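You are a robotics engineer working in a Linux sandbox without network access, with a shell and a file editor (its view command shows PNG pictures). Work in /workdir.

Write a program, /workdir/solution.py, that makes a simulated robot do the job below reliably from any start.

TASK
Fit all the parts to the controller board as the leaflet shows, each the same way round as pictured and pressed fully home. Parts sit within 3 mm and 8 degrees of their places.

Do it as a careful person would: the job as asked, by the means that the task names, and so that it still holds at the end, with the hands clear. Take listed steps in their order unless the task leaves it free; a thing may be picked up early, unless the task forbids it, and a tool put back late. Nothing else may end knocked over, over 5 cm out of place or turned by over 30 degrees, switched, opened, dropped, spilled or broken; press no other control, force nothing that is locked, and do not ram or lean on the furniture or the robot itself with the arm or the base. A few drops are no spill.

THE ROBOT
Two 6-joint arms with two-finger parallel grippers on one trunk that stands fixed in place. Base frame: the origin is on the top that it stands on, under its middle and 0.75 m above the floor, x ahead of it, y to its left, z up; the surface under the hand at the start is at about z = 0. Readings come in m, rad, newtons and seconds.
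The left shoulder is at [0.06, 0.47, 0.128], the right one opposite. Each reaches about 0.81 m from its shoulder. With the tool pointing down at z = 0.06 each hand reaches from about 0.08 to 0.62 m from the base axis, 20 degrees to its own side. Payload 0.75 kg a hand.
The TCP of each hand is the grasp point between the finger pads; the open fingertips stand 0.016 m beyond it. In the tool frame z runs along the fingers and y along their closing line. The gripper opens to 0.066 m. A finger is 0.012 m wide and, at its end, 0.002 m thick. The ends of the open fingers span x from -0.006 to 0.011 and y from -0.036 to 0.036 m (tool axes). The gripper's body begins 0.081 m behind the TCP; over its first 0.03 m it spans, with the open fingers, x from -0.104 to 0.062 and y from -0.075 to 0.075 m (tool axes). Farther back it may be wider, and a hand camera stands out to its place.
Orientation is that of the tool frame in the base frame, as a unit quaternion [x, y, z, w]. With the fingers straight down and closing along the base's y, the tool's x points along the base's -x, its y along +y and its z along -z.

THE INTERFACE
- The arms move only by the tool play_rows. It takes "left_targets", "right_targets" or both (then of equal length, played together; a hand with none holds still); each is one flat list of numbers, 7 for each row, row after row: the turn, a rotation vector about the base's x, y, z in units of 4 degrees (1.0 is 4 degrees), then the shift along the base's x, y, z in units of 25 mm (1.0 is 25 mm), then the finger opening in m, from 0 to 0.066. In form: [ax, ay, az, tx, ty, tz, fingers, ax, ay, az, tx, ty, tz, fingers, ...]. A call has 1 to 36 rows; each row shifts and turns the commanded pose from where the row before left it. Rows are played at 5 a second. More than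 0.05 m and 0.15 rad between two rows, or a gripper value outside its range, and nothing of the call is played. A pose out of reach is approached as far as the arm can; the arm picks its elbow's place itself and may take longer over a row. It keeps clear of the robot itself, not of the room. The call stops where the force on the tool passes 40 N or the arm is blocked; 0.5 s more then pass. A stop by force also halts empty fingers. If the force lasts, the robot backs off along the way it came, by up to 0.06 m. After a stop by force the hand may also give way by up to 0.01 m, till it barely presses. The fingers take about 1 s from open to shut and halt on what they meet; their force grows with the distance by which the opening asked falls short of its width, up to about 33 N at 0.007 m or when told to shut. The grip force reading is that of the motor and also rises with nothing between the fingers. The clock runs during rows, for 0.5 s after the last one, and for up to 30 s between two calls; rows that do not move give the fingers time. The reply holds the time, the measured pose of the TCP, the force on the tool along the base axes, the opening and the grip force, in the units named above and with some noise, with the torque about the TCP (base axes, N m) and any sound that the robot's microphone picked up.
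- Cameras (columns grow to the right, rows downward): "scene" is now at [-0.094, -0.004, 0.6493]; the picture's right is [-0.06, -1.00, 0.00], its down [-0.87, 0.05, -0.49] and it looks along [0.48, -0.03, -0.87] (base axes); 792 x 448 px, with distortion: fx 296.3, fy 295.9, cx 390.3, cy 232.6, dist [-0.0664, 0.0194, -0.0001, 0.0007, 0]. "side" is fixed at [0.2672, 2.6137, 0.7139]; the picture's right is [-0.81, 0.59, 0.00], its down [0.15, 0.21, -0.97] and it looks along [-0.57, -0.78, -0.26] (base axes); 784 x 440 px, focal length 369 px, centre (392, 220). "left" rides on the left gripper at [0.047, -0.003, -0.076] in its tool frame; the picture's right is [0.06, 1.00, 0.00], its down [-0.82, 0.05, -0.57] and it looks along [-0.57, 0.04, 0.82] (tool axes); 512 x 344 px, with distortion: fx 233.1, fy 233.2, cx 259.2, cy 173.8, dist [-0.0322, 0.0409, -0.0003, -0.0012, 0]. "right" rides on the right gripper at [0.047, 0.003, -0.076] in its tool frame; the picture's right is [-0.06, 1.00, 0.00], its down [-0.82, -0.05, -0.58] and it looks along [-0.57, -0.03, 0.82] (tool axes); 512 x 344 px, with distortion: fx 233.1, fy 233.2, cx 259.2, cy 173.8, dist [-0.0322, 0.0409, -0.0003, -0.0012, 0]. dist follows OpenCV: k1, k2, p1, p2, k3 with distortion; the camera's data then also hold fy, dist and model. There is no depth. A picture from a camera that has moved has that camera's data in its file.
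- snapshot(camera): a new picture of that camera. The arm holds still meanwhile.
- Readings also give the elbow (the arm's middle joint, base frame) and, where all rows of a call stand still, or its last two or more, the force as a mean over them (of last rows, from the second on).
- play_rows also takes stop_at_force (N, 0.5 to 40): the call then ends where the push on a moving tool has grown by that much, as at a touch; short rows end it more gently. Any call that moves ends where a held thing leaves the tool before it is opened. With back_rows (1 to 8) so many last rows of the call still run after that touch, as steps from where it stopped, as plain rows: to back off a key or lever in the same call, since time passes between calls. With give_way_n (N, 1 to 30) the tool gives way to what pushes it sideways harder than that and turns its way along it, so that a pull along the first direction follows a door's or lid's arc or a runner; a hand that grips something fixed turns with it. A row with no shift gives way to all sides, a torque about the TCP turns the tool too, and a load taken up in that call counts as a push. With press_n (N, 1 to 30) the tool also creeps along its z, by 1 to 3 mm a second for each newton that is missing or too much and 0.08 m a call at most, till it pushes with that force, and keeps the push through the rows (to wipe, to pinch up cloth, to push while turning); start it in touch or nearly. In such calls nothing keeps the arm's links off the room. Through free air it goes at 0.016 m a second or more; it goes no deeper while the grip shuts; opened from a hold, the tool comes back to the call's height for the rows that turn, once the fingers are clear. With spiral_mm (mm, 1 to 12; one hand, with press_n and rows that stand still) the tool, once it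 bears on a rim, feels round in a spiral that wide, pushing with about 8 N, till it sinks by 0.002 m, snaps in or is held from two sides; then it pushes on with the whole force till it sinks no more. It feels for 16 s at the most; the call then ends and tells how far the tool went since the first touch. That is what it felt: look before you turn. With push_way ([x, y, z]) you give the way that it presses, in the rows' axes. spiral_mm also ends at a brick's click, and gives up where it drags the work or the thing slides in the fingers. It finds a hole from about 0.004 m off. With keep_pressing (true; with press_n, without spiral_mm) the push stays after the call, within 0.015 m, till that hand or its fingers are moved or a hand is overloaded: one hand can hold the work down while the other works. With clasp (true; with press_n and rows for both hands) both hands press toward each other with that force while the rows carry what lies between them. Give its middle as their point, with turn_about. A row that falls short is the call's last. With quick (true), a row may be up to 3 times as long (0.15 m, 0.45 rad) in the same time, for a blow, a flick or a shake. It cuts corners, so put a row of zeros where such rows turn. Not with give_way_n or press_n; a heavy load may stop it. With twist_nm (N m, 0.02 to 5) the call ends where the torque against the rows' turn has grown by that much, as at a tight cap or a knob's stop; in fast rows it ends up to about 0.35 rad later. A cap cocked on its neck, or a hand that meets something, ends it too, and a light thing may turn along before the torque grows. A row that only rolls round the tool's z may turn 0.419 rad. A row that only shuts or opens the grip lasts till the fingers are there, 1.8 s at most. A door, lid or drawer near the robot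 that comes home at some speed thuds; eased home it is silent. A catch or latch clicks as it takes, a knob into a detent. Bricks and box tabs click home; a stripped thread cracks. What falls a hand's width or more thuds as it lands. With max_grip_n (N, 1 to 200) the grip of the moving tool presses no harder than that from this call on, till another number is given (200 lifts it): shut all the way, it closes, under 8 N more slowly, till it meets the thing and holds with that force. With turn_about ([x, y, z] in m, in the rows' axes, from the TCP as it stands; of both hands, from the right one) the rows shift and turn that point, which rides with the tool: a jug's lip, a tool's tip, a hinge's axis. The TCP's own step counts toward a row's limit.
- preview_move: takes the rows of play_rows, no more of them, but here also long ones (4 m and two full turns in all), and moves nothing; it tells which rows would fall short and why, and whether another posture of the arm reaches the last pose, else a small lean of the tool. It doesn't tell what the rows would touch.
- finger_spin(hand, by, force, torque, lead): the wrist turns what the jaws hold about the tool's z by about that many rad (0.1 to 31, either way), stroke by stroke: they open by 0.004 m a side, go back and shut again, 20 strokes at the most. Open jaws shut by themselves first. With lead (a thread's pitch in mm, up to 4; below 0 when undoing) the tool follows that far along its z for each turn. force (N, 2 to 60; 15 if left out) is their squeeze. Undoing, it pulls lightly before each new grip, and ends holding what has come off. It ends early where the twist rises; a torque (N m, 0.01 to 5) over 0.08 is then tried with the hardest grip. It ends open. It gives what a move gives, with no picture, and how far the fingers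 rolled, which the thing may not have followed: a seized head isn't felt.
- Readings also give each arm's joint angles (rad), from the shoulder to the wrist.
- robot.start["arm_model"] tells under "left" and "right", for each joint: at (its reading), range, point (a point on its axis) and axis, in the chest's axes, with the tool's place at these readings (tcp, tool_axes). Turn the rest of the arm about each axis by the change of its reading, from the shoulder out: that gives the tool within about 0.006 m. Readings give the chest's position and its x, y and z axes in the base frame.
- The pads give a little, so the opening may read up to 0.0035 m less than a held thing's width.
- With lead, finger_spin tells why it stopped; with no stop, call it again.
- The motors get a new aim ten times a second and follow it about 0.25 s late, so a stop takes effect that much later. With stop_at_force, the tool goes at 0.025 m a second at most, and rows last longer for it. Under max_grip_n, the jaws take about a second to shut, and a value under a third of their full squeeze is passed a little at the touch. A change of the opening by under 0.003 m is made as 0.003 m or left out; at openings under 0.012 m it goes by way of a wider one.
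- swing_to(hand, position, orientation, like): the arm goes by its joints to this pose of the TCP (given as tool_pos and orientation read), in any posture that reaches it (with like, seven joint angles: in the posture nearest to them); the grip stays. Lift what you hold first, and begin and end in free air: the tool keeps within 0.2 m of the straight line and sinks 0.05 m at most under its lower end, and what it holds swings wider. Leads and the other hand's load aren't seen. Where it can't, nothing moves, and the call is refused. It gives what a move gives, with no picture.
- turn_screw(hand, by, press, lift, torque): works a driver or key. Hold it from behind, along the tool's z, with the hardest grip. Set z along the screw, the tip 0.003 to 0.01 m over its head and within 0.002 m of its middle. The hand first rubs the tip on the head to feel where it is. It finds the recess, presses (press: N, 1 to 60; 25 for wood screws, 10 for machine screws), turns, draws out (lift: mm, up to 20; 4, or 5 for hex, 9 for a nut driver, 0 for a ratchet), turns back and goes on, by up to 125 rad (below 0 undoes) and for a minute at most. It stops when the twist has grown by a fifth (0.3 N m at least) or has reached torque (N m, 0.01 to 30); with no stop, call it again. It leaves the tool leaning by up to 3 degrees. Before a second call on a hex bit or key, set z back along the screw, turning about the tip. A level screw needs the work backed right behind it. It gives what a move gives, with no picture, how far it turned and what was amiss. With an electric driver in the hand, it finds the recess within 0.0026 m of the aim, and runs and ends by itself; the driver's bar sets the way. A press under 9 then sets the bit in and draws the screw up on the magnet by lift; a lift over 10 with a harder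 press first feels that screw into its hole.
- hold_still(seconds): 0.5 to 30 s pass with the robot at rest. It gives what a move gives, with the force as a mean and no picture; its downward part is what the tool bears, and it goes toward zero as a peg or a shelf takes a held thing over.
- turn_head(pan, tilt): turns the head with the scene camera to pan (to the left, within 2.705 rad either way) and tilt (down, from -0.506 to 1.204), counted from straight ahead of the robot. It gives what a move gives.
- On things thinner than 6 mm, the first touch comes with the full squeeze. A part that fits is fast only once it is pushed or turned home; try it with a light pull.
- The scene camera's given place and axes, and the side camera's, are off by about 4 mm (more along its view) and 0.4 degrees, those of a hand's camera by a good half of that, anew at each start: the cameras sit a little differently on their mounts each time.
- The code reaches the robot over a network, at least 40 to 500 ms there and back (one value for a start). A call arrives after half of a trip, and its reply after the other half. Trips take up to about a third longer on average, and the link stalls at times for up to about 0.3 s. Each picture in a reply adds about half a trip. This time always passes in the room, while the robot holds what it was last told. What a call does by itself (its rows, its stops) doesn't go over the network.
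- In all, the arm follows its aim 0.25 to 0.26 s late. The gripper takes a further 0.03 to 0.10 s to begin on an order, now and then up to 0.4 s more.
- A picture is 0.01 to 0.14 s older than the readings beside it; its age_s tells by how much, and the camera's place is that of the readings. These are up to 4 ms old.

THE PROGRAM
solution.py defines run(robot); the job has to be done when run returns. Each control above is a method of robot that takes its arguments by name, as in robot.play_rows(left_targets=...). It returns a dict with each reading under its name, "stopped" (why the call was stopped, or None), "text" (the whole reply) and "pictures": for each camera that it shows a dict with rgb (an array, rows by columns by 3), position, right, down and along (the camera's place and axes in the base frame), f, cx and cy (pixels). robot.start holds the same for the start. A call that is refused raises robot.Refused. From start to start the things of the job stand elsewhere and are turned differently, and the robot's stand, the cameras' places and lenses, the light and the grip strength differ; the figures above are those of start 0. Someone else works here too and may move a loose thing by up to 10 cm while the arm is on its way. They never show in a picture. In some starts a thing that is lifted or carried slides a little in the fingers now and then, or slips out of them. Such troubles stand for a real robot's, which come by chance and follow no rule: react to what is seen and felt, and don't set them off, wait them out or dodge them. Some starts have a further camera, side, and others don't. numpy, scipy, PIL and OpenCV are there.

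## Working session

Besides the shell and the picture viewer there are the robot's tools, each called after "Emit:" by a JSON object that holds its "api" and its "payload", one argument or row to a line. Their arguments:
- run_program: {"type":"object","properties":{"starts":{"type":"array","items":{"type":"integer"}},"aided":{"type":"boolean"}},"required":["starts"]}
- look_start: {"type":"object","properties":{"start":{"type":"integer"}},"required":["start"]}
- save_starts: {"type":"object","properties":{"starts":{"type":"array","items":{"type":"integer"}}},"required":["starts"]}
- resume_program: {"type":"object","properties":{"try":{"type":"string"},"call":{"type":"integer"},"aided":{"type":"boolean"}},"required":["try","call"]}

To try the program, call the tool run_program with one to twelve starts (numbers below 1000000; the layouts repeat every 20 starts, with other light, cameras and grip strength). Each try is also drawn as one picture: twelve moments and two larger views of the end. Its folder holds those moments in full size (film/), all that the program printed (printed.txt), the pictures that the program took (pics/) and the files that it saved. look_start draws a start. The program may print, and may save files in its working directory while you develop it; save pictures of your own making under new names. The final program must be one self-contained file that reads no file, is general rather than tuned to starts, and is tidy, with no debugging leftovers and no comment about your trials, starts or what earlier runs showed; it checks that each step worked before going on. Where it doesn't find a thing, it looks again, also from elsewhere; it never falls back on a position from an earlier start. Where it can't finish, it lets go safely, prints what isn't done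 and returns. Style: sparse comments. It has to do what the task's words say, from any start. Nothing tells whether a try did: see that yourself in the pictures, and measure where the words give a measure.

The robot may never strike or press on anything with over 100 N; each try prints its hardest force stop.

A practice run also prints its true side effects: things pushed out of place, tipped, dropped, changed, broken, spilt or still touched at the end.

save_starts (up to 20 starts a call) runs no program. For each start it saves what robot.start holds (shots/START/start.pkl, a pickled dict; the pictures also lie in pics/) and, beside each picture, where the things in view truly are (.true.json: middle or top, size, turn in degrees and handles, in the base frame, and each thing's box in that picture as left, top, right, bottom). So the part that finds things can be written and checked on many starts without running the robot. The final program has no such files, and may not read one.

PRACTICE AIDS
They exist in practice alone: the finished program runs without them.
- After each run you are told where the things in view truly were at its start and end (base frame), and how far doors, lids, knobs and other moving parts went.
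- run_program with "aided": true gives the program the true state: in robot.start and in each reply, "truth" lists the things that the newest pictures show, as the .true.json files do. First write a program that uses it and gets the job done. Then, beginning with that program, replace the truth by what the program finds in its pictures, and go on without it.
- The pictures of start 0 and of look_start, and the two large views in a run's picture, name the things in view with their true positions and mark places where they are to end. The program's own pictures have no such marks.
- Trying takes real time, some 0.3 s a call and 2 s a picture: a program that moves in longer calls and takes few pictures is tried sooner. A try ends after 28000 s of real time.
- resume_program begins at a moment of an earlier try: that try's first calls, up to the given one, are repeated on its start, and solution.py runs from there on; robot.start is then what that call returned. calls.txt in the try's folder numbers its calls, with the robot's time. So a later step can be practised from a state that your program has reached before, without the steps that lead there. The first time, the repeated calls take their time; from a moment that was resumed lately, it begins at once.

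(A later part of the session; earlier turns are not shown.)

Emit:
{"api": "run_program", "payload": {
  "starts": [6011,6100,6205,6302,6404,6507,6609,6713,6816,6918]
}}

```text
start 6011: the program ran to its end; ended at 1838 s after 771 calls; force stops 0; side effects: none; picture: runs/047_start6011/film.png
truly, at the start (base frame, m): processor module middle [0.424, 0.116, 0.014], turned 8.0 degrees; driver module middle [0.366, 0.311, 0.012], turned 132.0 degrees; driver module middle [0.424, 0.02, 0.014], turned -78.0 degrees; plug-in relay middle [0.421, -0.232, 0.014], turned -118.0 degrees; plug-in relay middle [0.298, -0.151, 0.014], turned -91.0 degrees; blade fuse middle [0.329, 0.243, 0.008], turned 91.0 degrees; blade fuse middle [0.421, 0.182, 0.008], turned 105.0 degrees; terminal plug middle [0.363, -0.308, 0.013], turned 155.0 degrees; terminal plug middle [0.28, -0.284, 0.013], turned -88.0 degrees; terminal plug middle [0.312, -0.212, 0.013], turned -73.0 degrees; power plug middle [0.356, -0.196, 0.012], turned -71.0 degrees; controller board middle [0.325, -0.02, 0.023], turned -90.0 degrees; controller kit board middle [0.325, -0.02, 0.008], turned -90.0 degrees; controller leaflet middle [0.608, -0.002, 0.133], turned -86.0 degrees; test lead middle [0.372, 0.488, 0.009]; test lead middle [0.288, 0.487, 0.009]
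truly, at the end (base frame, m): processor module middle [0.324, 0.035, 0.033], turned -90.0 degrees; driver module middle [0.367, 0.042, 0.036], turned -90.0 degrees; driver module middle [0.367, 0.0, 0.036], turned -90.0 degrees; plug-in relay middle [0.324, -0.086, 0.04], turned -90.0 degrees; terminal plug middle [0.282, 0.046, 0.035], turned -90.0 degrees; speed knob middle [0.282, -0.092, 0.037], turned 140.0 degrees; test lead middle [0.204, 0.487, 0.009]; test lead middle [0.288, 0.487, 0.009]; test lead middle [0.372, 0.488, 0.009]; shirt tub middle [0.355, -0.555, 0.04], turned -180.0 degrees; orange t-shirt middle [0.365, -0.564, 0.039], its own corners (two of the hem, then the upper outer ends) [[0.37, -0.483, 0.006], [0.388, -0.559, 0.005], [0.267, -0.58, 0.005], [0.438, -0.503, 0.007]], the middle of its top edge [0.313, -0.656, 0.006], 17% lying open; test lead middle [0.456, 0.488, 0.009]; lead board middle [0.456, 0.518, 0.003], turned 0.0 degrees; controller board middle [0.325, -0.02, 0.023], turned -90.0 degrees; controller kit board middle [0.325, -0.02, 0.008], turned -90.0 degrees
truly, parts that move: brown mailer left inner wall turns from 90 (shut) to 0 (open) degrees: 0 at the start, 0 to 0 on the way, 0 at the end
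processor at (-55, 0): fitted
driver at (-62, 43.1): fitted
driver at (-20, 43.1): fitted
driver at (22, 43.1): fitted
relay at (66, 43.1): fitted
relay at (66, 0): fitted
red fuse at (-5, 0): fitted
blue fuse: doesn't latch
blue fuse: has gone
blue fuse: lies the other way round
blue fuse: isn't where it was
blue fuse: stands the other way round
blue fuse at (30, 0): fitted
terminal at (-66, -42.1): fitted
terminal at (-28, -42.1): fitted
terminal at (10, -42.1): fitted
power at (42, -42.1): fitted
knob at (72.1, -42.1): fitted

start 6100: the program ran to its end; ended at 1955 s after 846 calls; force stops 0; side effects: none; picture: runs/047_start6100/film.png
truly, at the start (base frame, m): processor module middle [0.275, 0.251, 0.008], turned 58.0 degrees; driver module middle [0.391, -0.205, 0.014], turned -174.0 degrees; driver module middle [0.364, 0.236, 0.012], turned 78.0 degrees; driver module middle [0.45, 0.159, 0.012], turned 78.0 degrees; plug-in relay middle [0.331, -0.193, 0.014], turned -53.0 degrees; plug-in relay middle [0.399, -0.328, 0.014], turned -55.0 degrees; blade fuse middle [0.312, 0.172, 0.008], turned -61.0 degrees; blade fuse middle [0.316, 0.076, 0.008], turned -145.0 degrees; terminal plug middle [0.343, -0.39, 0.007], turned -67.0 degrees; terminal plug middle [0.398, -0.374, 0.007], turned -156.0 degrees; terminal plug middle [0.316, -0.267, 0.013], turned -36.0 degrees; power plug middle [0.391, -0.268, 0.012], turned -21.0 degrees; speed knob middle [0.225, -0.216, 0.014], turned 58.0 degrees; controller board middle [0.325, -0.07, 0.023], turned -90.0 degrees; controller kit board middle [0.325, -0.07, 0.008], turned -90.0 degrees; controller leaflet middle [0.579, -0.153, 0.133], turned -99.0 degrees
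truly, at the end (base frame, m): processor module middle [0.324, -0.015, 0.033], turned -90.0 degrees; driver module middle [0.367, -0.05, 0.036], turned -90.0 degrees; driver module middle [0.367, -0.092, 0.036], turned -90.0 degrees; driver module middle [0.367, -0.008, 0.036], turned -90.0 degrees; plug-in relay middle [0.367, -0.136, 0.04], turned -89.0 degrees; plug-in relay middle [0.324, -0.136, 0.04], turned -90.0 degrees; blade fuse middle [0.324, -0.065, 0.034], turned -90.0 degrees; blade fuse middle [0.324, -0.1, 0.034], turned -90.0 degrees; terminal plug middle [0.282, -0.08, 0.035], turned -90.0 degrees; terminal plug middle [0.282, -0.042, 0.035], turned -90.0 degrees; terminal plug middle [0.282, -0.004, 0.035], turned -89.0 degrees; power plug middle [0.282, -0.112, 0.035], turned -91.0 degrees; speed knob middle [0.282, -0.142, 0.037], turned 61.0 degrees; test lead middle [0.204, 0.437, 0.009]; test lead middle [0.288, 0.437, 0.009]; test lead middle [0.372, 0.438, 0.009]
processor: stands the other way round
processor at (-55, 0): fitted
driver at (-62, 43.1): fitted
driver at (-20, 43.1): fitted
driver at (22, 43.1): fitted
relay at (66, 43.1): fitted
relay at (66, 0): fitted
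red fuse: doesn't latch
red fuse at (-5, 0): fitted
blue fuse at (30, 0): fitted
terminal at (-66, -42.1): fitted
terminal at (-28, -42.1): fitted
terminal at (10, -42.1): fitted
power at (42, -42.1): fitted
knob at (72.1, -42.1): fitted

start 6205: the program ran to its end; ended at 1782 s after 751 calls; force stops 0; side effects: none; picture: runs/047_start6205/film.png
truly, at the start (base frame, m): processor module middle [0.309, -0.203, 0.014], turned -10.0 degrees; driver module middle [0.419, -0.112, 0.014], turned -68.0 degrees; driver module middle [0.334, 0.059, 0.014], turned -135.0 degrees; driver module middle [0.351, 0.24, 0.012], turned 42.0 degrees; plug-in relay middle [0.303, -0.322, 0.014], turned 30.0 degrees; plug-in relay middle [0.319, -0.262, 0.014], turned 45.0 degrees; blade fuse middle [0.379, 0.249, 0.002], turned -168.0 degrees; blade fuse middle [0.298, 0.259, 0.002], turned 103.0 degrees; terminal plug middle [0.396, -0.376, 0.007], turned 142.0 degrees; terminal plug middle [0.347, -0.332, 0.013], turned 167.0 degrees; terminal plug middle [0.418, -0.236, 0.013], turned -101.0 degrees; power plug middle [0.341, -0.397, 0.006], turned 161.0 degrees; controller board middle [0.325, -0.07, 0.023], turned -90.0 degrees; controller kit board middle [0.325, -0.07, 0.008], turned -90.0 degrees; controller leaflet middle [0.617, -0.067, 0.133], turned -89.0 degrees; test lead middle [0.288, 0.437, 0.009]
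truly, at the end (base frame, m): plug-in relay middle [0.324, -0.136, 0.04], turned -90.0 degrees; terminal plug middle [0.281, -0.08, 0.035], turned -91.0 degrees; terminal plug middle [0.281, -0.004, 0.035], turned -90.0 degrees; power plug middle [0.281, -0.112, 0.035], turned -90.0 degrees; speed knob middle [0.281, -0.142, 0.037], turned -40.0 degrees; test lead middle [0.204, 0.437, 0.009]; test lead middle [0.288, 0.437, 0.009]; test lead middle [0.372, 0.437, 0.009]; test lead middle [0.456, 0.437, 0.009]; lead board middle [0.456, 0.468, 0.003], turned 0.0 degrees; banana plug middle [0.393, 0.559, 0.012], turned 0.0 degrees; controller board middle [0.324, -0.07, 0.023], turned -90.0 degrees; shirt tub middle [0.355, -0.605, 0.04], turned 180.0 degrees; controller kit board middle [0.325, -0.07, 0.008], turned -90.0 degrees; orange t-shirt middle [0.365, -0.614, 0.039], its own corners (two of the hem, then the upper outer ends) [[0.37, -0.533, 0.006], [0.388, -0.609, 0.005], [0.267, -0.63, 0.005], [0.438, -0.553, 0.007]], the middle of its top edge [0.312, -0.706, 0.006], 17% lying open; banana plug middle [0.435, 0.559, 0.012], turned 0.0 degrees
processor: isn't held as it should be
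processor at (-55, 0): fitted
driver at (-62, 43.1): fitted
driver at (-20, 43.1): fitted
driver at (22, 43.1): fitted
relay at (66, 43.1): fitted
relay at (66, 0): fitted
red fuse at (-5, 0): fitted
blue fuse at (30, 0): fitted
terminal at (-66, -42.1): fitted
terminal at (-28, -42.1): fitted
terminal at (10, -42.1): fitted
power at (42, -42.1): fitted
knob at (72.1, -42.1): fitted

start 6302: the program ran to its end; ended at 1789 s after 773 calls; force stops 0; side effects: none; picture: runs/047_start6302/film.png
truly, at the start (base frame, m): processor module middle [0.346, 0.26, 0.008], turned 118.0 degrees; driver module middle [0.426, 0.07, 0.014], turned 163.0 degrees; driver module middle [0.276, 0.255, 0.008], turned 42.0 degrees; driver module middle [0.453, -0.049, 0.012], turned 96.0 degrees; plug-in relay middle [0.335, 0.068, 0.014], turned 24.0 degrees; plug-in relay middle [0.279, -0.212, 0.014], turned 103.0 degrees; blade fuse middle [0.31, 0.238, 0.002], turned -52.0 degrees; blade fuse middle [0.405, 0.206, 0.008], turned 108.0 degrees; terminal plug middle [0.302, -0.331, 0.013], turned 1.0 degrees; terminal plug middle [0.423, -0.239, 0.013], turned 104.0 degrees; terminal plug middle [0.364, -0.242, 0.013], turned 9.0 degrees; power plug middle [0.39, -0.201, 0.012], turned 163.0 degrees; speed knob middle [0.244, -0.248, 0.014], turned 104.0 degrees; controller board middle [0.325, -0.07, 0.023], turned -90.0 degrees; controller kit board middle [0.325, -0.07, 0.008], turned -90.0 degrees; controller leaflet middle [0.556, -0.064, 0.133], turned -91.0 degrees
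truly, at the end (base frame, m): processor module middle [0.324, -0.015, 0.033], turned -90.0 degrees; plug-in relay middle [0.324, -0.136, 0.04], turned -90.0 degrees; blade fuse middle [0.324, -0.1, 0.034], turned -90.0 degrees; terminal plug middle [0.282, -0.004, 0.035], turned -90.0 degrees; power plug middle [0.282, -0.112, 0.035], turned -90.0 degrees; speed knob middle [0.282, -0.142, 0.037], turned 106.0 degrees; test lead middle [0.204, 0.437, 0.009]; test lead middle [0.288, 0.437, 0.009]; test lead middle [0.372, 0.438, 0.009]; test lead middle [0.456, 0.438, 0.009]; lead board middle [0.456, 0.468, 0.003], turned 0.0 degrees; controller board middle [0.325, -0.07, 0.023], turned -90.0 degrees; shirt tub middle [0.355, -0.605, 0.04], turned -180.0 degrees; controller kit board middle [0.325, -0.07, 0.008], turned -90.0 degrees; orange t-shirt middle [0.365, -0.614, 0.039], its own corners (two of the hem, then the upper outer ends) [[0.37, -0.533, 0.006], [0.388, -0.609, 0.005], [0.267, -0.63, 0.005], [0.438, -0.553, 0.007]], the middle of its top edge [0.313, -0.706, 0.006], 17% lying open; test lead middle [0.54, 0.437, 0.009]
truly, parts that move: brown mailer front wall turns from 90 (shut) to 0 (open) degrees: 0 at the start, 0 to 0 on the way, 0 at the end
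processor at (-55, 0): fitted
driver at (-62, 43.1): fitted
driver at (-20, 43.1): fitted
driver at (22, 43.1): fitted
relay at (66, 43.1): fitted
relay at (66, 0): fitted
red fuse at (-5, 0): fitted
blue fuse at (30, 0): fitted
terminal at (-66, -42.1): fitted
terminal at (-28, -42.1): fitted
terminal at (10, -42.1): fitted
power at (42, -42.1): fitted
knob at (72.1, -42.1): fitted

start 6404: the program ran to its end; ended at 1566 s after 681 calls; force stops 0; side effects: none; picture: runs/047_start6404/film.png
truly, at the start (base frame, m): processor module middle [0.42, 0.129, 0.014], turned -91.0 degrees; driver module middle [0.372, 0.142, 0.014], turned 4.0 degrees; driver module middle [0.346, 0.061, 0.014], turned 106.0 degrees; driver module middle [0.296, 0.271, 0.012], turned -127.0 degrees; plug-in relay middle [0.378, -0.197, 0.014], turned -74.0 degrees; plug-in relay middle [0.423, -0.129, 0.014], turned 4.0 degrees; blade fuse middle [0.277, 0.052, 0.008], turned -15.0 degrees; blade fuse middle [0.28, 0.213, 0.008], turned 112.0 degrees; terminal plug middle [0.298, -0.289, 0.013], turned -164.0 degrees; terminal plug middle [0.412, -0.378, 0.007], turned 101.0 degrees; terminal plug middle [0.358, -0.276, 0.013], turned 80.0 degrees; power plug middle [0.333, -0.332, 0.012], turned -14.0 degrees; controller board middle [0.325, -0.07, 0.023], turned -90.0 degrees; controller kit board middle [0.325, -0.07, 0.008], turned -90.0 degrees; controller leaflet middle [0.609, -0.159, 0.133], turned -87.0 degrees; test lead middle [0.372, 0.438, 0.009]
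truly, at the end (base frame, m): plug-in relay middle [0.324, -0.136, 0.04], turned -89.0 degrees; blade fuse middle [0.324, -0.065, 0.034], turned -89.0 degrees; blade fuse middle [0.324, -0.1, 0.034], turned -89.0 degrees; terminal plug middle [0.282, -0.08, 0.035], turned -90.0 degrees; power plug middle [0.282, -0.112, 0.035], turned -89.0 degrees; speed knob middle [0.282, -0.142, 0.037], turned -175.0 degrees; test lead middle [0.204, 0.437, 0.009]; test lead middle [0.288, 0.437, 0.009]; test lead middle [0.372, 0.438, 0.009]; test lead middle [0.456, 0.438, 0.009]; lead board middle [0.456, 0.468, 0.003], turned 0.0 degrees; controller board middle [0.325, -0.07, 0.023], turned -90.0 degrees; shirt tub middle [0.355, -0.605, 0.04], turned -180.0 degrees; controller kit board middle [0.325, -0.07, 0.008], turned -90.0 degrees; orange t-shirt middle [0.365, -0.614, 0.039], its own corners (two of the hem, then the upper outer ends) [[0.37, -0.533, 0.006], [0.388, -0.609, 0.005], [0.267, -0.63, 0.005], [0.438, -0.553, 0.007]], the middle of its top edge [0.313, -0.706, 0.006], 17% lying open; test lead middle [0.54, 0.437, 0.009]
truly, parts that move: brown mailer front wall turns from 90 (shut) to 0 (open) degrees: 0 at the start, 0 to 0 on the way, 0 at the end; brown mailer left inner wall turns from 90 (shut) to 0 (open) degrees: 0 at the start, 0 to 0 on the way, 0 at the end
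processor at (-55, 0): fitted
driver at (-62, 43.1): fitted
driver at (-20, 43.1): fitted
driver at (22, 43.1): fitted
relay at (66, 43.1): fitted
relay at (66, 0): fitted
red fuse at (-5, 0): fitted
blue fuse at (30, 0): fitted
terminal at (-66, -42.1): fitted
terminal at (-28, -42.1): fitted
terminal at (10, -42.1): fitted
power at (42, -42.1): fitted
knob at (72.1, -42.1): fitted

start 6507: the program ran to its end; ended at 1989 s after 872 calls; force stops 0; side effects: none; picture: runs/047_start6507/film.png
truly, at the start (base frame, m): processor module middle [0.295, 0.253, 0.008], turned -120.0 degrees; driver module middle [0.251, 0.243, 0.012], turned -51.0 degrees; driver module middle [0.276, 0.129, 0.014], turned -170.0 degrees; plug-in relay middle [0.419, -0.353, 0.014], turned 101.0 degrees; plug-in relay middle [0.31, -0.34, 0.014], turned -71.0 degrees; blade fuse middle [0.423, 0.029, 0.008], turned 168.0 degrees; blade fuse middle [0.383, 0.136, 0.008], turned 151.0 degrees; terminal plug middle [0.419, -0.114, 0.013], turned 28.0 degrees; terminal plug middle [0.409, -0.256, 0.013], turned 70.0 degrees; power plug middle [0.414, -0.195, 0.012], turned 75.0 degrees; controller board middle [0.325, -0.07, 0.023], turned -90.0 degrees; controller kit board middle [0.325, -0.07, 0.008], turned -90.0 degrees; controller leaflet middle [0.612, -0.096, 0.133], turned -87.0 degrees; test lead middle [0.288, 0.437, 0.009]; test lead middle [0.372, 0.437, 0.009]; test lead middle [0.456, 0.437, 0.009]
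truly, at the end (base frame, m): processor module middle [0.325, -0.015, 0.033], turned -90.0 degrees; plug-in relay middle [0.325, -0.137, 0.04], turned -89.0 degrees; plug-in relay middle [0.368, -0.137, 0.04], turned -89.0 degrees; blade fuse middle [0.325, -0.101, 0.034], turned -89.0 degrees; terminal plug middle [0.283, -0.081, 0.035], turned -89.0 degrees; power plug middle [0.283, -0.113, 0.035], turned -88.0 degrees; speed knob middle [0.283, -0.143, 0.037], turned 162.0 degrees; test lead middle [0.204, 0.437, 0.009]; test lead middle [0.288, 0.437, 0.009]; test lead middle [0.372, 0.437, 0.009]; test lead middle [0.456, 0.437, 0.009]; lead board middle [0.456, 0.468, 0.003], turned 0.0 degrees; controller board middle [0.326, -0.071, 0.023], turned -90.0 degrees; controller kit board middle [0.326, -0.07, 0.008], turned -90.0 degrees; shirt tub middle [0.355, -0.605, 0.04], turned 180.0 degrees; orange t-shirt middle [0.365, -0.614, 0.039], its own corners (two of the hem, then the upper outer ends) [[0.37, -0.533, 0.006], [0.388, -0.609, 0.005], [0.267, -0.63, 0.005], [0.438, -0.553, 0.007]], the middle of its top edge [0.312, -0.706, 0.006], 17% lying open
processor: stands the other way round
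processor at (-55, 0): fitted
driver at (-62, 43.1): fitted
driver at (-20, 43.1): fitted
driver at (22, 43.1): fitted
relay at (66, 43.1): fitted
relay at (66, 0): fitted
red fuse at (-5, 0): fitted
blue fuse: the fingers can't get at it
blue fuse: doesn't latch
blue fuse at (30, 0): fitted
terminal at (-66, -42.1): fitted
terminal at (-28, -42.1): fitted
terminal at (10, -42.1): fitted
power at (42, -42.1): fitted
knob at (72.1, -42.1): fitted

start 6609: the program ran to its end; ended at 1881 s after 765 calls; force stops 0; side effects: none; picture: runs/047_start6609/film.png
truly, at the start (base frame, m): processor module middle [0.325, 0.295, 0.016], turned -64.0 degrees; driver module middle [0.327, 0.229, 0.014], turned 94.0 degrees; driver module middle [0.347, 0.357, 0.012], turned -83.0 degrees; driver module middle [0.371, 0.157, 0.014], turned 162.0 degrees; plug-in relay middle [0.419, -0.119, 0.014], turned -70.0 degrees; plug-in relay middle [0.317, -0.25, 0.014], turned -150.0 degrees; blade fuse middle [0.282, 0.237, 0.008], turned -11.0 degrees; blade fuse middle [0.42, 0.365, 0.002], turned -36.0 degrees; terminal plug middle [0.311, -0.305, 0.007], turned -129.0 degrees; terminal plug middle [0.409, -0.296, 0.007], turned -88.0 degrees; terminal plug middle [0.423, 0.15, 0.013], turned 54.0 degrees; power plug middle [0.353, -0.093, 0.012], turned -19.0 degrees; controller board middle [0.325, 0.03, 0.023], turned -90.0 degrees; controller kit board middle [0.325, 0.03, 0.008], turned -90.0 degrees; controller leaflet middle [0.599, 0.102, 0.133], turned -86.0 degrees; shirt tub middle [0.355, -0.505, 0.04], turned -180.0 degrees
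truly, at the end (base frame, m): power plug middle [0.281, -0.012, 0.035], turned -90.0 degrees; speed knob middle [0.281, -0.041, 0.037], turned -80.0 degrees; test lead middle [0.204, 0.537, 0.009]; test lead middle [0.288, 0.537, 0.009]; orange t-shirt middle [0.365, -0.514, 0.039], its own corners (two of the hem, then the upper outer ends) [[0.37, -0.433, 0.006], [0.388, -0.509, 0.005], [0.267, -0.53, 0.005], [0.438, -0.453, 0.007]], the middle of its top edge [0.313, -0.606, 0.006], 17% lying open; shirt tub middle [0.355, -0.505, 0.04], turned -180.0 degrees; test lead middle [0.372, 0.538, 0.009]; test lead middle [0.456, 0.538, 0.009]; controller board middle [0.324, 0.031, 0.023], turned -90.0 degrees; controller kit board middle [0.325, 0.03, 0.008], turned -90.0 degrees; lead board middle [0.456, 0.568, 0.003], turned 0.0 degrees; test lead middle [0.54, 0.537, 0.009]; controller leaflet middle [0.599, 0.102, 0.133], turned -86.0 degrees
truly, parts that move: brown mailer left inner wall turns from 90 (shut) to 0 (open) degrees: 0 at the start, 0 to 0 on the way, 0 at the end
processor at (-55, 0): fitted
driver: isn't where it was
driver at (-62, 43.1): fitted
driver at (-20, 43.1): fitted
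driver: has gone
driver at (22, 43.1): fitted
relay at (66, 43.1): fitted
relay at (66, 0): fitted
red fuse at (-5, 0): fitted
blue fuse at (30, 0): fitted
terminal at (-66, -42.1): fitted
terminal at (-28, -42.1): fitted
terminal at (10, -42.1): fitted
power at (42, -42.1): fitted
knob at (72.1, -42.1): fitted

start 6713: the program ran to its end; ended at 1740 s after 779 calls; force stops 0; side effects: none; picture: runs/047_start6713/film.png
truly, at the start (base frame, m): processor module middle [0.424, 0.136, 0.014], turned -69.0 degrees; driver module middle [0.419, 0.075, 0.014], turned -61.0 degrees; driver module middle [0.346, 0.106, 0.014], turned -146.0 degrees; plug-in relay middle [0.39, -0.276, 0.014], turned 92.0 degrees; plug-in relay middle [0.427, -0.116, 0.014], turned -47.0 degrees; blade fuse middle [0.303, 0.225, 0.008], turned -142.0 degrees; blade fuse middle [0.424, 0.263, 0.008], turned 131.0 degrees; terminal plug middle [0.273, -0.345, 0.007], turned 113.0 degrees; terminal plug middle [0.351, -0.181, 0.013], turned 5.0 degrees; terminal plug middle [0.417, -0.344, 0.007], turned 53.0 degrees; power plug middle [0.334, -0.352, 0.006], turned 57.0 degrees; controller board middle [0.325, -0.02, 0.023], turned -90.0 degrees; controller kit board middle [0.325, -0.02, 0.008], turned -90.0 degrees; controller leaflet middle [0.57, 0.106, 0.133], turned -93.0 degrees; test lead middle [0.372, 0.487, 0.009]; test lead middle [0.288, 0.487, 0.009]
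truly, at the end (base frame, m): processor module middle [0.323, 0.035, 0.033], turned -90.0 degrees; driver module middle [0.366, 0.042, 0.036], turned -90.0 degrees; driver module middle [0.366, 0.0, 0.036], turned -90.0 degrees; blade fuse middle [0.323, -0.016, 0.034], turned -91.0 degrees; terminal plug middle [0.281, 0.008, 0.035], turned -90.0 degrees; terminal plug middle [0.281, 0.046, 0.035], turned -90.0 degrees; speed knob middle [0.281, -0.093, 0.037], turned -7.0 degrees; test lead middle [0.204, 0.487, 0.009]; test lead middle [0.288, 0.487, 0.009]; test lead middle [0.372, 0.487, 0.009]; shirt tub middle [0.355, -0.555, 0.04], turned 180.0 degrees; orange t-shirt middle [0.365, -0.564, 0.039], its own corners (two of the hem, then the upper outer ends) [[0.37, -0.483, 0.006], [0.388, -0.559, 0.005], [0.267, -0.58, 0.005], [0.438, -0.503, 0.007]], the middle of its top edge [0.312, -0.656, 0.006], 17% lying open; test lead middle [0.456, 0.487, 0.009]; lead board middle [0.456, 0.518, 0.003], turned 0.0 degrees; controller board middle [0.324, -0.02, 0.023], turned -90.0 degrees; controller kit board middle [0.325, -0.02, 0.008], turned -90.0 degrees
truly, parts that move: brown mailer left inner wall turns from 90 (shut) to 0 (open) degrees: 0 at the start, 0 to 0 on the way, 0 at the end
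processor at (-55, 0): fitted
driver at (-62, 43.1): fitted
driver at (-20, 43.1): fitted
driver at (22, 43.1): fitted
relay at (66, 43.1): fitted
relay at (66, 0): fitted
red fuse at (-5, 0): fitted
blue fuse at (30, 0): fitted
terminal at (-66, -42.1): fitted
terminal at (-28, -42.1): fitted
terminal at (10, -42.1): fitted
power at (42, -42.1): fitted
knob at (72.1, -42.1): fitted

start 6816: the program ran to its end; ended at 1619 s after 738 calls; force stops 0; side effects: none; picture: runs/047_start6816/film.png
truly, at the start (base frame, m): processor module middle [0.255, 0.308, 0.008], turned -147.0 degrees; driver module middle [0.332, 0.188, 0.014], turned 169.0 degrees; driver module middle [0.382, 0.293, 0.012], turned -75.0 degrees; driver module middle [0.417, -0.014, 0.014], turned -114.0 degrees; plug-in relay middle [0.388, -0.294, 0.014], turned -18.0 degrees; plug-in relay middle [0.425, -0.348, 0.008], turned -108.0 degrees; blade fuse middle [0.421, 0.12, 0.008], turned -122.0 degrees; blade fuse middle [0.417, 0.201, 0.008], turned 47.0 degrees; terminal plug middle [0.314, -0.212, 0.013], turned 149.0 degrees; terminal plug middle [0.272, -0.326, 0.007], turned 143.0 degrees; terminal plug middle [0.348, -0.159, 0.013], turned 154.0 degrees; power plug middle [0.316, -0.281, 0.012], turned 64.0 degrees; controller board middle [0.325, -0.02, 0.023], turned -90.0 degrees; controller kit board middle [0.325, -0.02, 0.008], turned -90.0 degrees; controller leaflet middle [0.587, -0.042, 0.133], turned -100.0 degrees
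truly, at the end (base frame, m): processor module middle [0.324, 0.035, 0.033], turned -90.0 degrees; driver module middle [0.367, 0.0, 0.036], turned -90.0 degrees; driver module middle [0.367, -0.042, 0.036], turned -90.0 degrees; driver module middle [0.367, 0.042, 0.036], turned -90.0 degrees; plug-in relay middle [0.324, -0.087, 0.04], turned -90.0 degrees; blade fuse middle [0.324, -0.016, 0.034], turned -90.0 degrees; blade fuse middle [0.324, -0.051, 0.034], turned -90.0 degrees; terminal plug middle [0.282, 0.008, 0.035], turned -91.0 degrees; terminal plug middle [0.282, 0.046, 0.035], turned -90.0 degrees; speed knob middle [0.282, -0.092, 0.037], turned 118.0 degrees; test lead middle [0.204, 0.487, 0.009]; test lead middle [0.288, 0.487, 0.009]; test lead middle [0.372, 0.487, 0.009]; shirt tub middle [0.355, -0.555, 0.04], turned 180.0 degrees; orange t-shirt middle [0.365, -0.564, 0.039], its own corners (two of the hem, then the upper outer ends) [[0.37, -0.483, 0.006], [0.388, -0.559, 0.005], [0.267, -0.58, 0.005], [0.438, -0.503, 0.007]], the middle of its top edge [0.312, -0.656, 0.006], 17% lying open; test lead middle [0.456, 0.487, 0.009]
processor at (-55, 0): fitted
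driver at (-62, 43.1): fitted
driver at (-20, 43.1): fitted
driver at (22, 43.1): fitted
relay at (66, 43.1): fitted
relay at (66, 0): fitted
red fuse at (-5, 0): fitted
blue fuse at (30, 0): fitted
terminal at (-66, -42.1): fitted
terminal at (-28, -42.1): fitted
terminal at (10, -42.1): fitted
power at (42, -42.1): fitted
knob at (72.1, -42.1): fitted

start 6918: the program ran to its end; ended at 1742 s after 731 calls; force stops 0; side effects: none; picture: runs/047_start6918/film.png
truly, at the start (base frame, m): processor module middle [0.379, 0.294, 0.014], turned 174.0 degrees; driver module middle [0.333, 0.2, 0.022], turned -90.0 degrees; driver module middle [0.406, 0.38, 0.012], turned -148.0 degrees; driver module middle [0.321, 0.234, 0.014], turned -10.0 degrees; plug-in relay middle [0.353, -0.097, 0.014], turned 140.0 degrees; plug-in relay middle [0.412, -0.179, 0.014], turned -43.0 degrees; blade fuse middle [0.348, 0.161, 0.008], turned 138.0 degrees; blade fuse middle [0.417, 0.177, 0.008], turned 41.0 degrees; terminal plug middle [0.415, 0.018, 0.013], turned 93.0 degrees; terminal plug middle [0.397, -0.256, 0.013], turned -163.0 degrees; terminal plug middle [0.308, -0.247, 0.013], turned -77.0 degrees; power plug middle [0.295, -0.294, 0.006], turned 2.0 degrees; speed knob middle [0.227, -0.138, 0.014], turned -154.0 degrees; controller board middle [0.325, 0.03, 0.023], turned -90.0 degrees; controller kit board middle [0.325, 0.03, 0.008], turned -90.0 degrees; controller leaflet middle [0.581, 0.087, 0.133], turned -86.0 degrees
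truly, at the end (base frame, m): processor module middle [0.324, 0.085, 0.032], turned -91.0 degrees; driver module middle [0.367, 0.092, 0.036], turned -90.0 degrees; driver module middle [0.367, 0.008, 0.036], turned -90.0 degrees; driver module middle [0.367, 0.05, 0.036], turned -90.0 degrees; plug-in relay middle [0.367, -0.037, 0.04], turned -90.0 degrees; plug-in relay middle [0.324, -0.037, 0.04], turned -89.0 degrees; blade fuse middle [0.324, 0.034, 0.034], turned -90.0 degrees; blade fuse middle [0.324, -0.001, 0.034], turned -90.0 degrees; terminal plug middle [0.282, 0.096, 0.035], turned -90.0 degrees; terminal plug middle [0.282, 0.02, 0.035], turned -90.0 degrees; terminal plug middle [0.282, 0.058, 0.035], turned -90.0 degrees; power plug middle [0.282, -0.013, 0.035], turned -90.0 degrees; speed knob middle [0.282, -0.042, 0.037], turned -157.0 degrees; test lead middle [0.204, 0.537, 0.009]; orange t-shirt middle [0.365, -0.514, 0.039], its own corners (two of the hem, then the upper outer ends) [[0.37, -0.433, 0.006], [0.388, -0.509, 0.005], [0.267, -0.53, 0.005], [0.438, -0.453, 0.007]], the middle of its top edge [0.312, -0.606, 0.006], 17% lying open; shirt tub middle [0.355, -0.505, 0.04], turned 180.0 degrees
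processor at (-55, 0): fitted
driver at (-62, 43.1): fitted
driver at (-20, 43.1): fitted
driver at (22, 43.1): fitted
relay at (66, 43.1): fitted
relay at (66, 0): fitted
red fuse at (-5, 0): fitted
blue fuse at (30, 0): fitted
terminal at (-66, -42.1): fitted
terminal at (-28, -42.1): fitted
terminal at (10, -42.1): fitted
power at (42, -42.1): fitted
knob at (72.1, -42.1): fitted
```

```bash
cd /workdir && md5sum solution.py dev/final_C.py && cat dev/endcheck.py | head -80
```

```text
c3e3c2d69fc11ab70661915e46cdc468  solution.py
c3e3c2d69fc11ab70661915e46cdc468  dev/final_C.py
import sys,glob,json,cv2,numpy as np
sys.path.insert(0,'dev')
from final_B import *
run,s,y0=sys.argv[1],sys.argv[2],float(sys.argv[3]); want=[int(k) for k in sys.argv[4].split(',')]
fs=sorted(glob.glob(f'runs/{run}_start{s}/pics/*.png'), key=lambda f:int(f.split('/')[-1].split('_')[0]))
fs=[f for f in fs if 'left' in f or 'right' in f][::-1]
stand=rot(EZ,90)@shift(-324,-y0)
res={k:[] for k in want}; crops={}
for f in fs:
    if all(len(r)>=2 for r in res.values()): break
    p=json.load(open(f[:-4]+'.json')); p['rgb']=cv2.imread(f)[...,::-1]
    v=View(p); v.T=stand@v.T
    dark=cv2.morphologyEx((v.rgb.max(2)<75).astype(np.uint8),cv2.MORPH_OPEN,np.ones((25,25),np.uint8))
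    v.clear=v.clear&(1-dark)
    todo=[k for k in want if len(res[k])<2 and v.shows(v.project(seat(PLACES[k])[:3,3][None]+np.array([[0,0,6.]])))[0] and norm(v.T[:3,3]-seat(PLACES[k])[:3,3])<190]
    if not todo: continue
    room=Room(Rig())
    try:
        for search in (25,12): fit=locate(v,room.bodies(),[0,1],v.T,stiffness(4,15),search)
    except Exception: continue
    if fit.quality<0.2: continue
    for pl in PLACES:
        part=Part(pl[0],seat(pl)); room.parts.append(part)
    there=[room.number(q) for q in room.parts if fit_part(room,q,[v],q.T,stiffness(1,.5),(3,2)).quality>0.35]
    fit=locate(v,room.bodies(),[1]+[n for n in there if n-2 not in todo],v.T,stiffness(2,5),0)
    for k in todo:
        q=room.parts[k]
        g=fit_part(room,q,[v],q.T,stiffness(2,np.array([.4,.4,3])),(6,4,3,2,2))
        if g.quality<0.4 or g.support<12: continue
        M=inv(q.T)@g.T; way=''
        if q.name in LABELS: way='label as-pictured/turned %.2f/%.2f'%tuple(read_label(q,v))
        elif q.name in('processor','driver'): way='edges as-pictured/turned %.0f/%.0f'%tuple(fit_part(room,q,[v],q.T@rot(EZ,a),stiffness(1,1),(4,3,2,2)).support for a in(0,180))
        elif q.name!='knob': way=f'rough front/back {[roughness(room,q,v,sd) for sd in (-1,1)]}'
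        res[k].append(1); print(s,PLACES[k],f.split('/')[-1],'q %.2f'%g.quality,'off',M[:3,3].round(1),'yaw %.1f'%heading(M[:3,0]),way)
        u,w=np.rint(v.project(apply(q.T,q.shape.centre)[None])[0]).astype(int)
        im=cv2.copyMakeBorder(v.rgb.astype(np.uint8)[...,::-1].copy(),70,70,70,70,0)[w:w+140,u:u+140]
        im=cv2.resize(im,(280,280),interpolation=cv2.INTER_CUBIC); cv2.putText(im,f'{s} {PLACES[k][0]} {PLACES[k][1]}',(3,14),0,.5,(0,255,255),1); crops.setdefault(k,im)
print(s,'not measured:',[PLACES[k] for k in want if not res[k]])
row=[crops[k] for k in want if k in crops]; row+=[np.zeros((280,280,3),np.uint8)]*(6-len(row))
cv2.imwrite(f'/tmp/c{s}.png',np.hstack(row))
```

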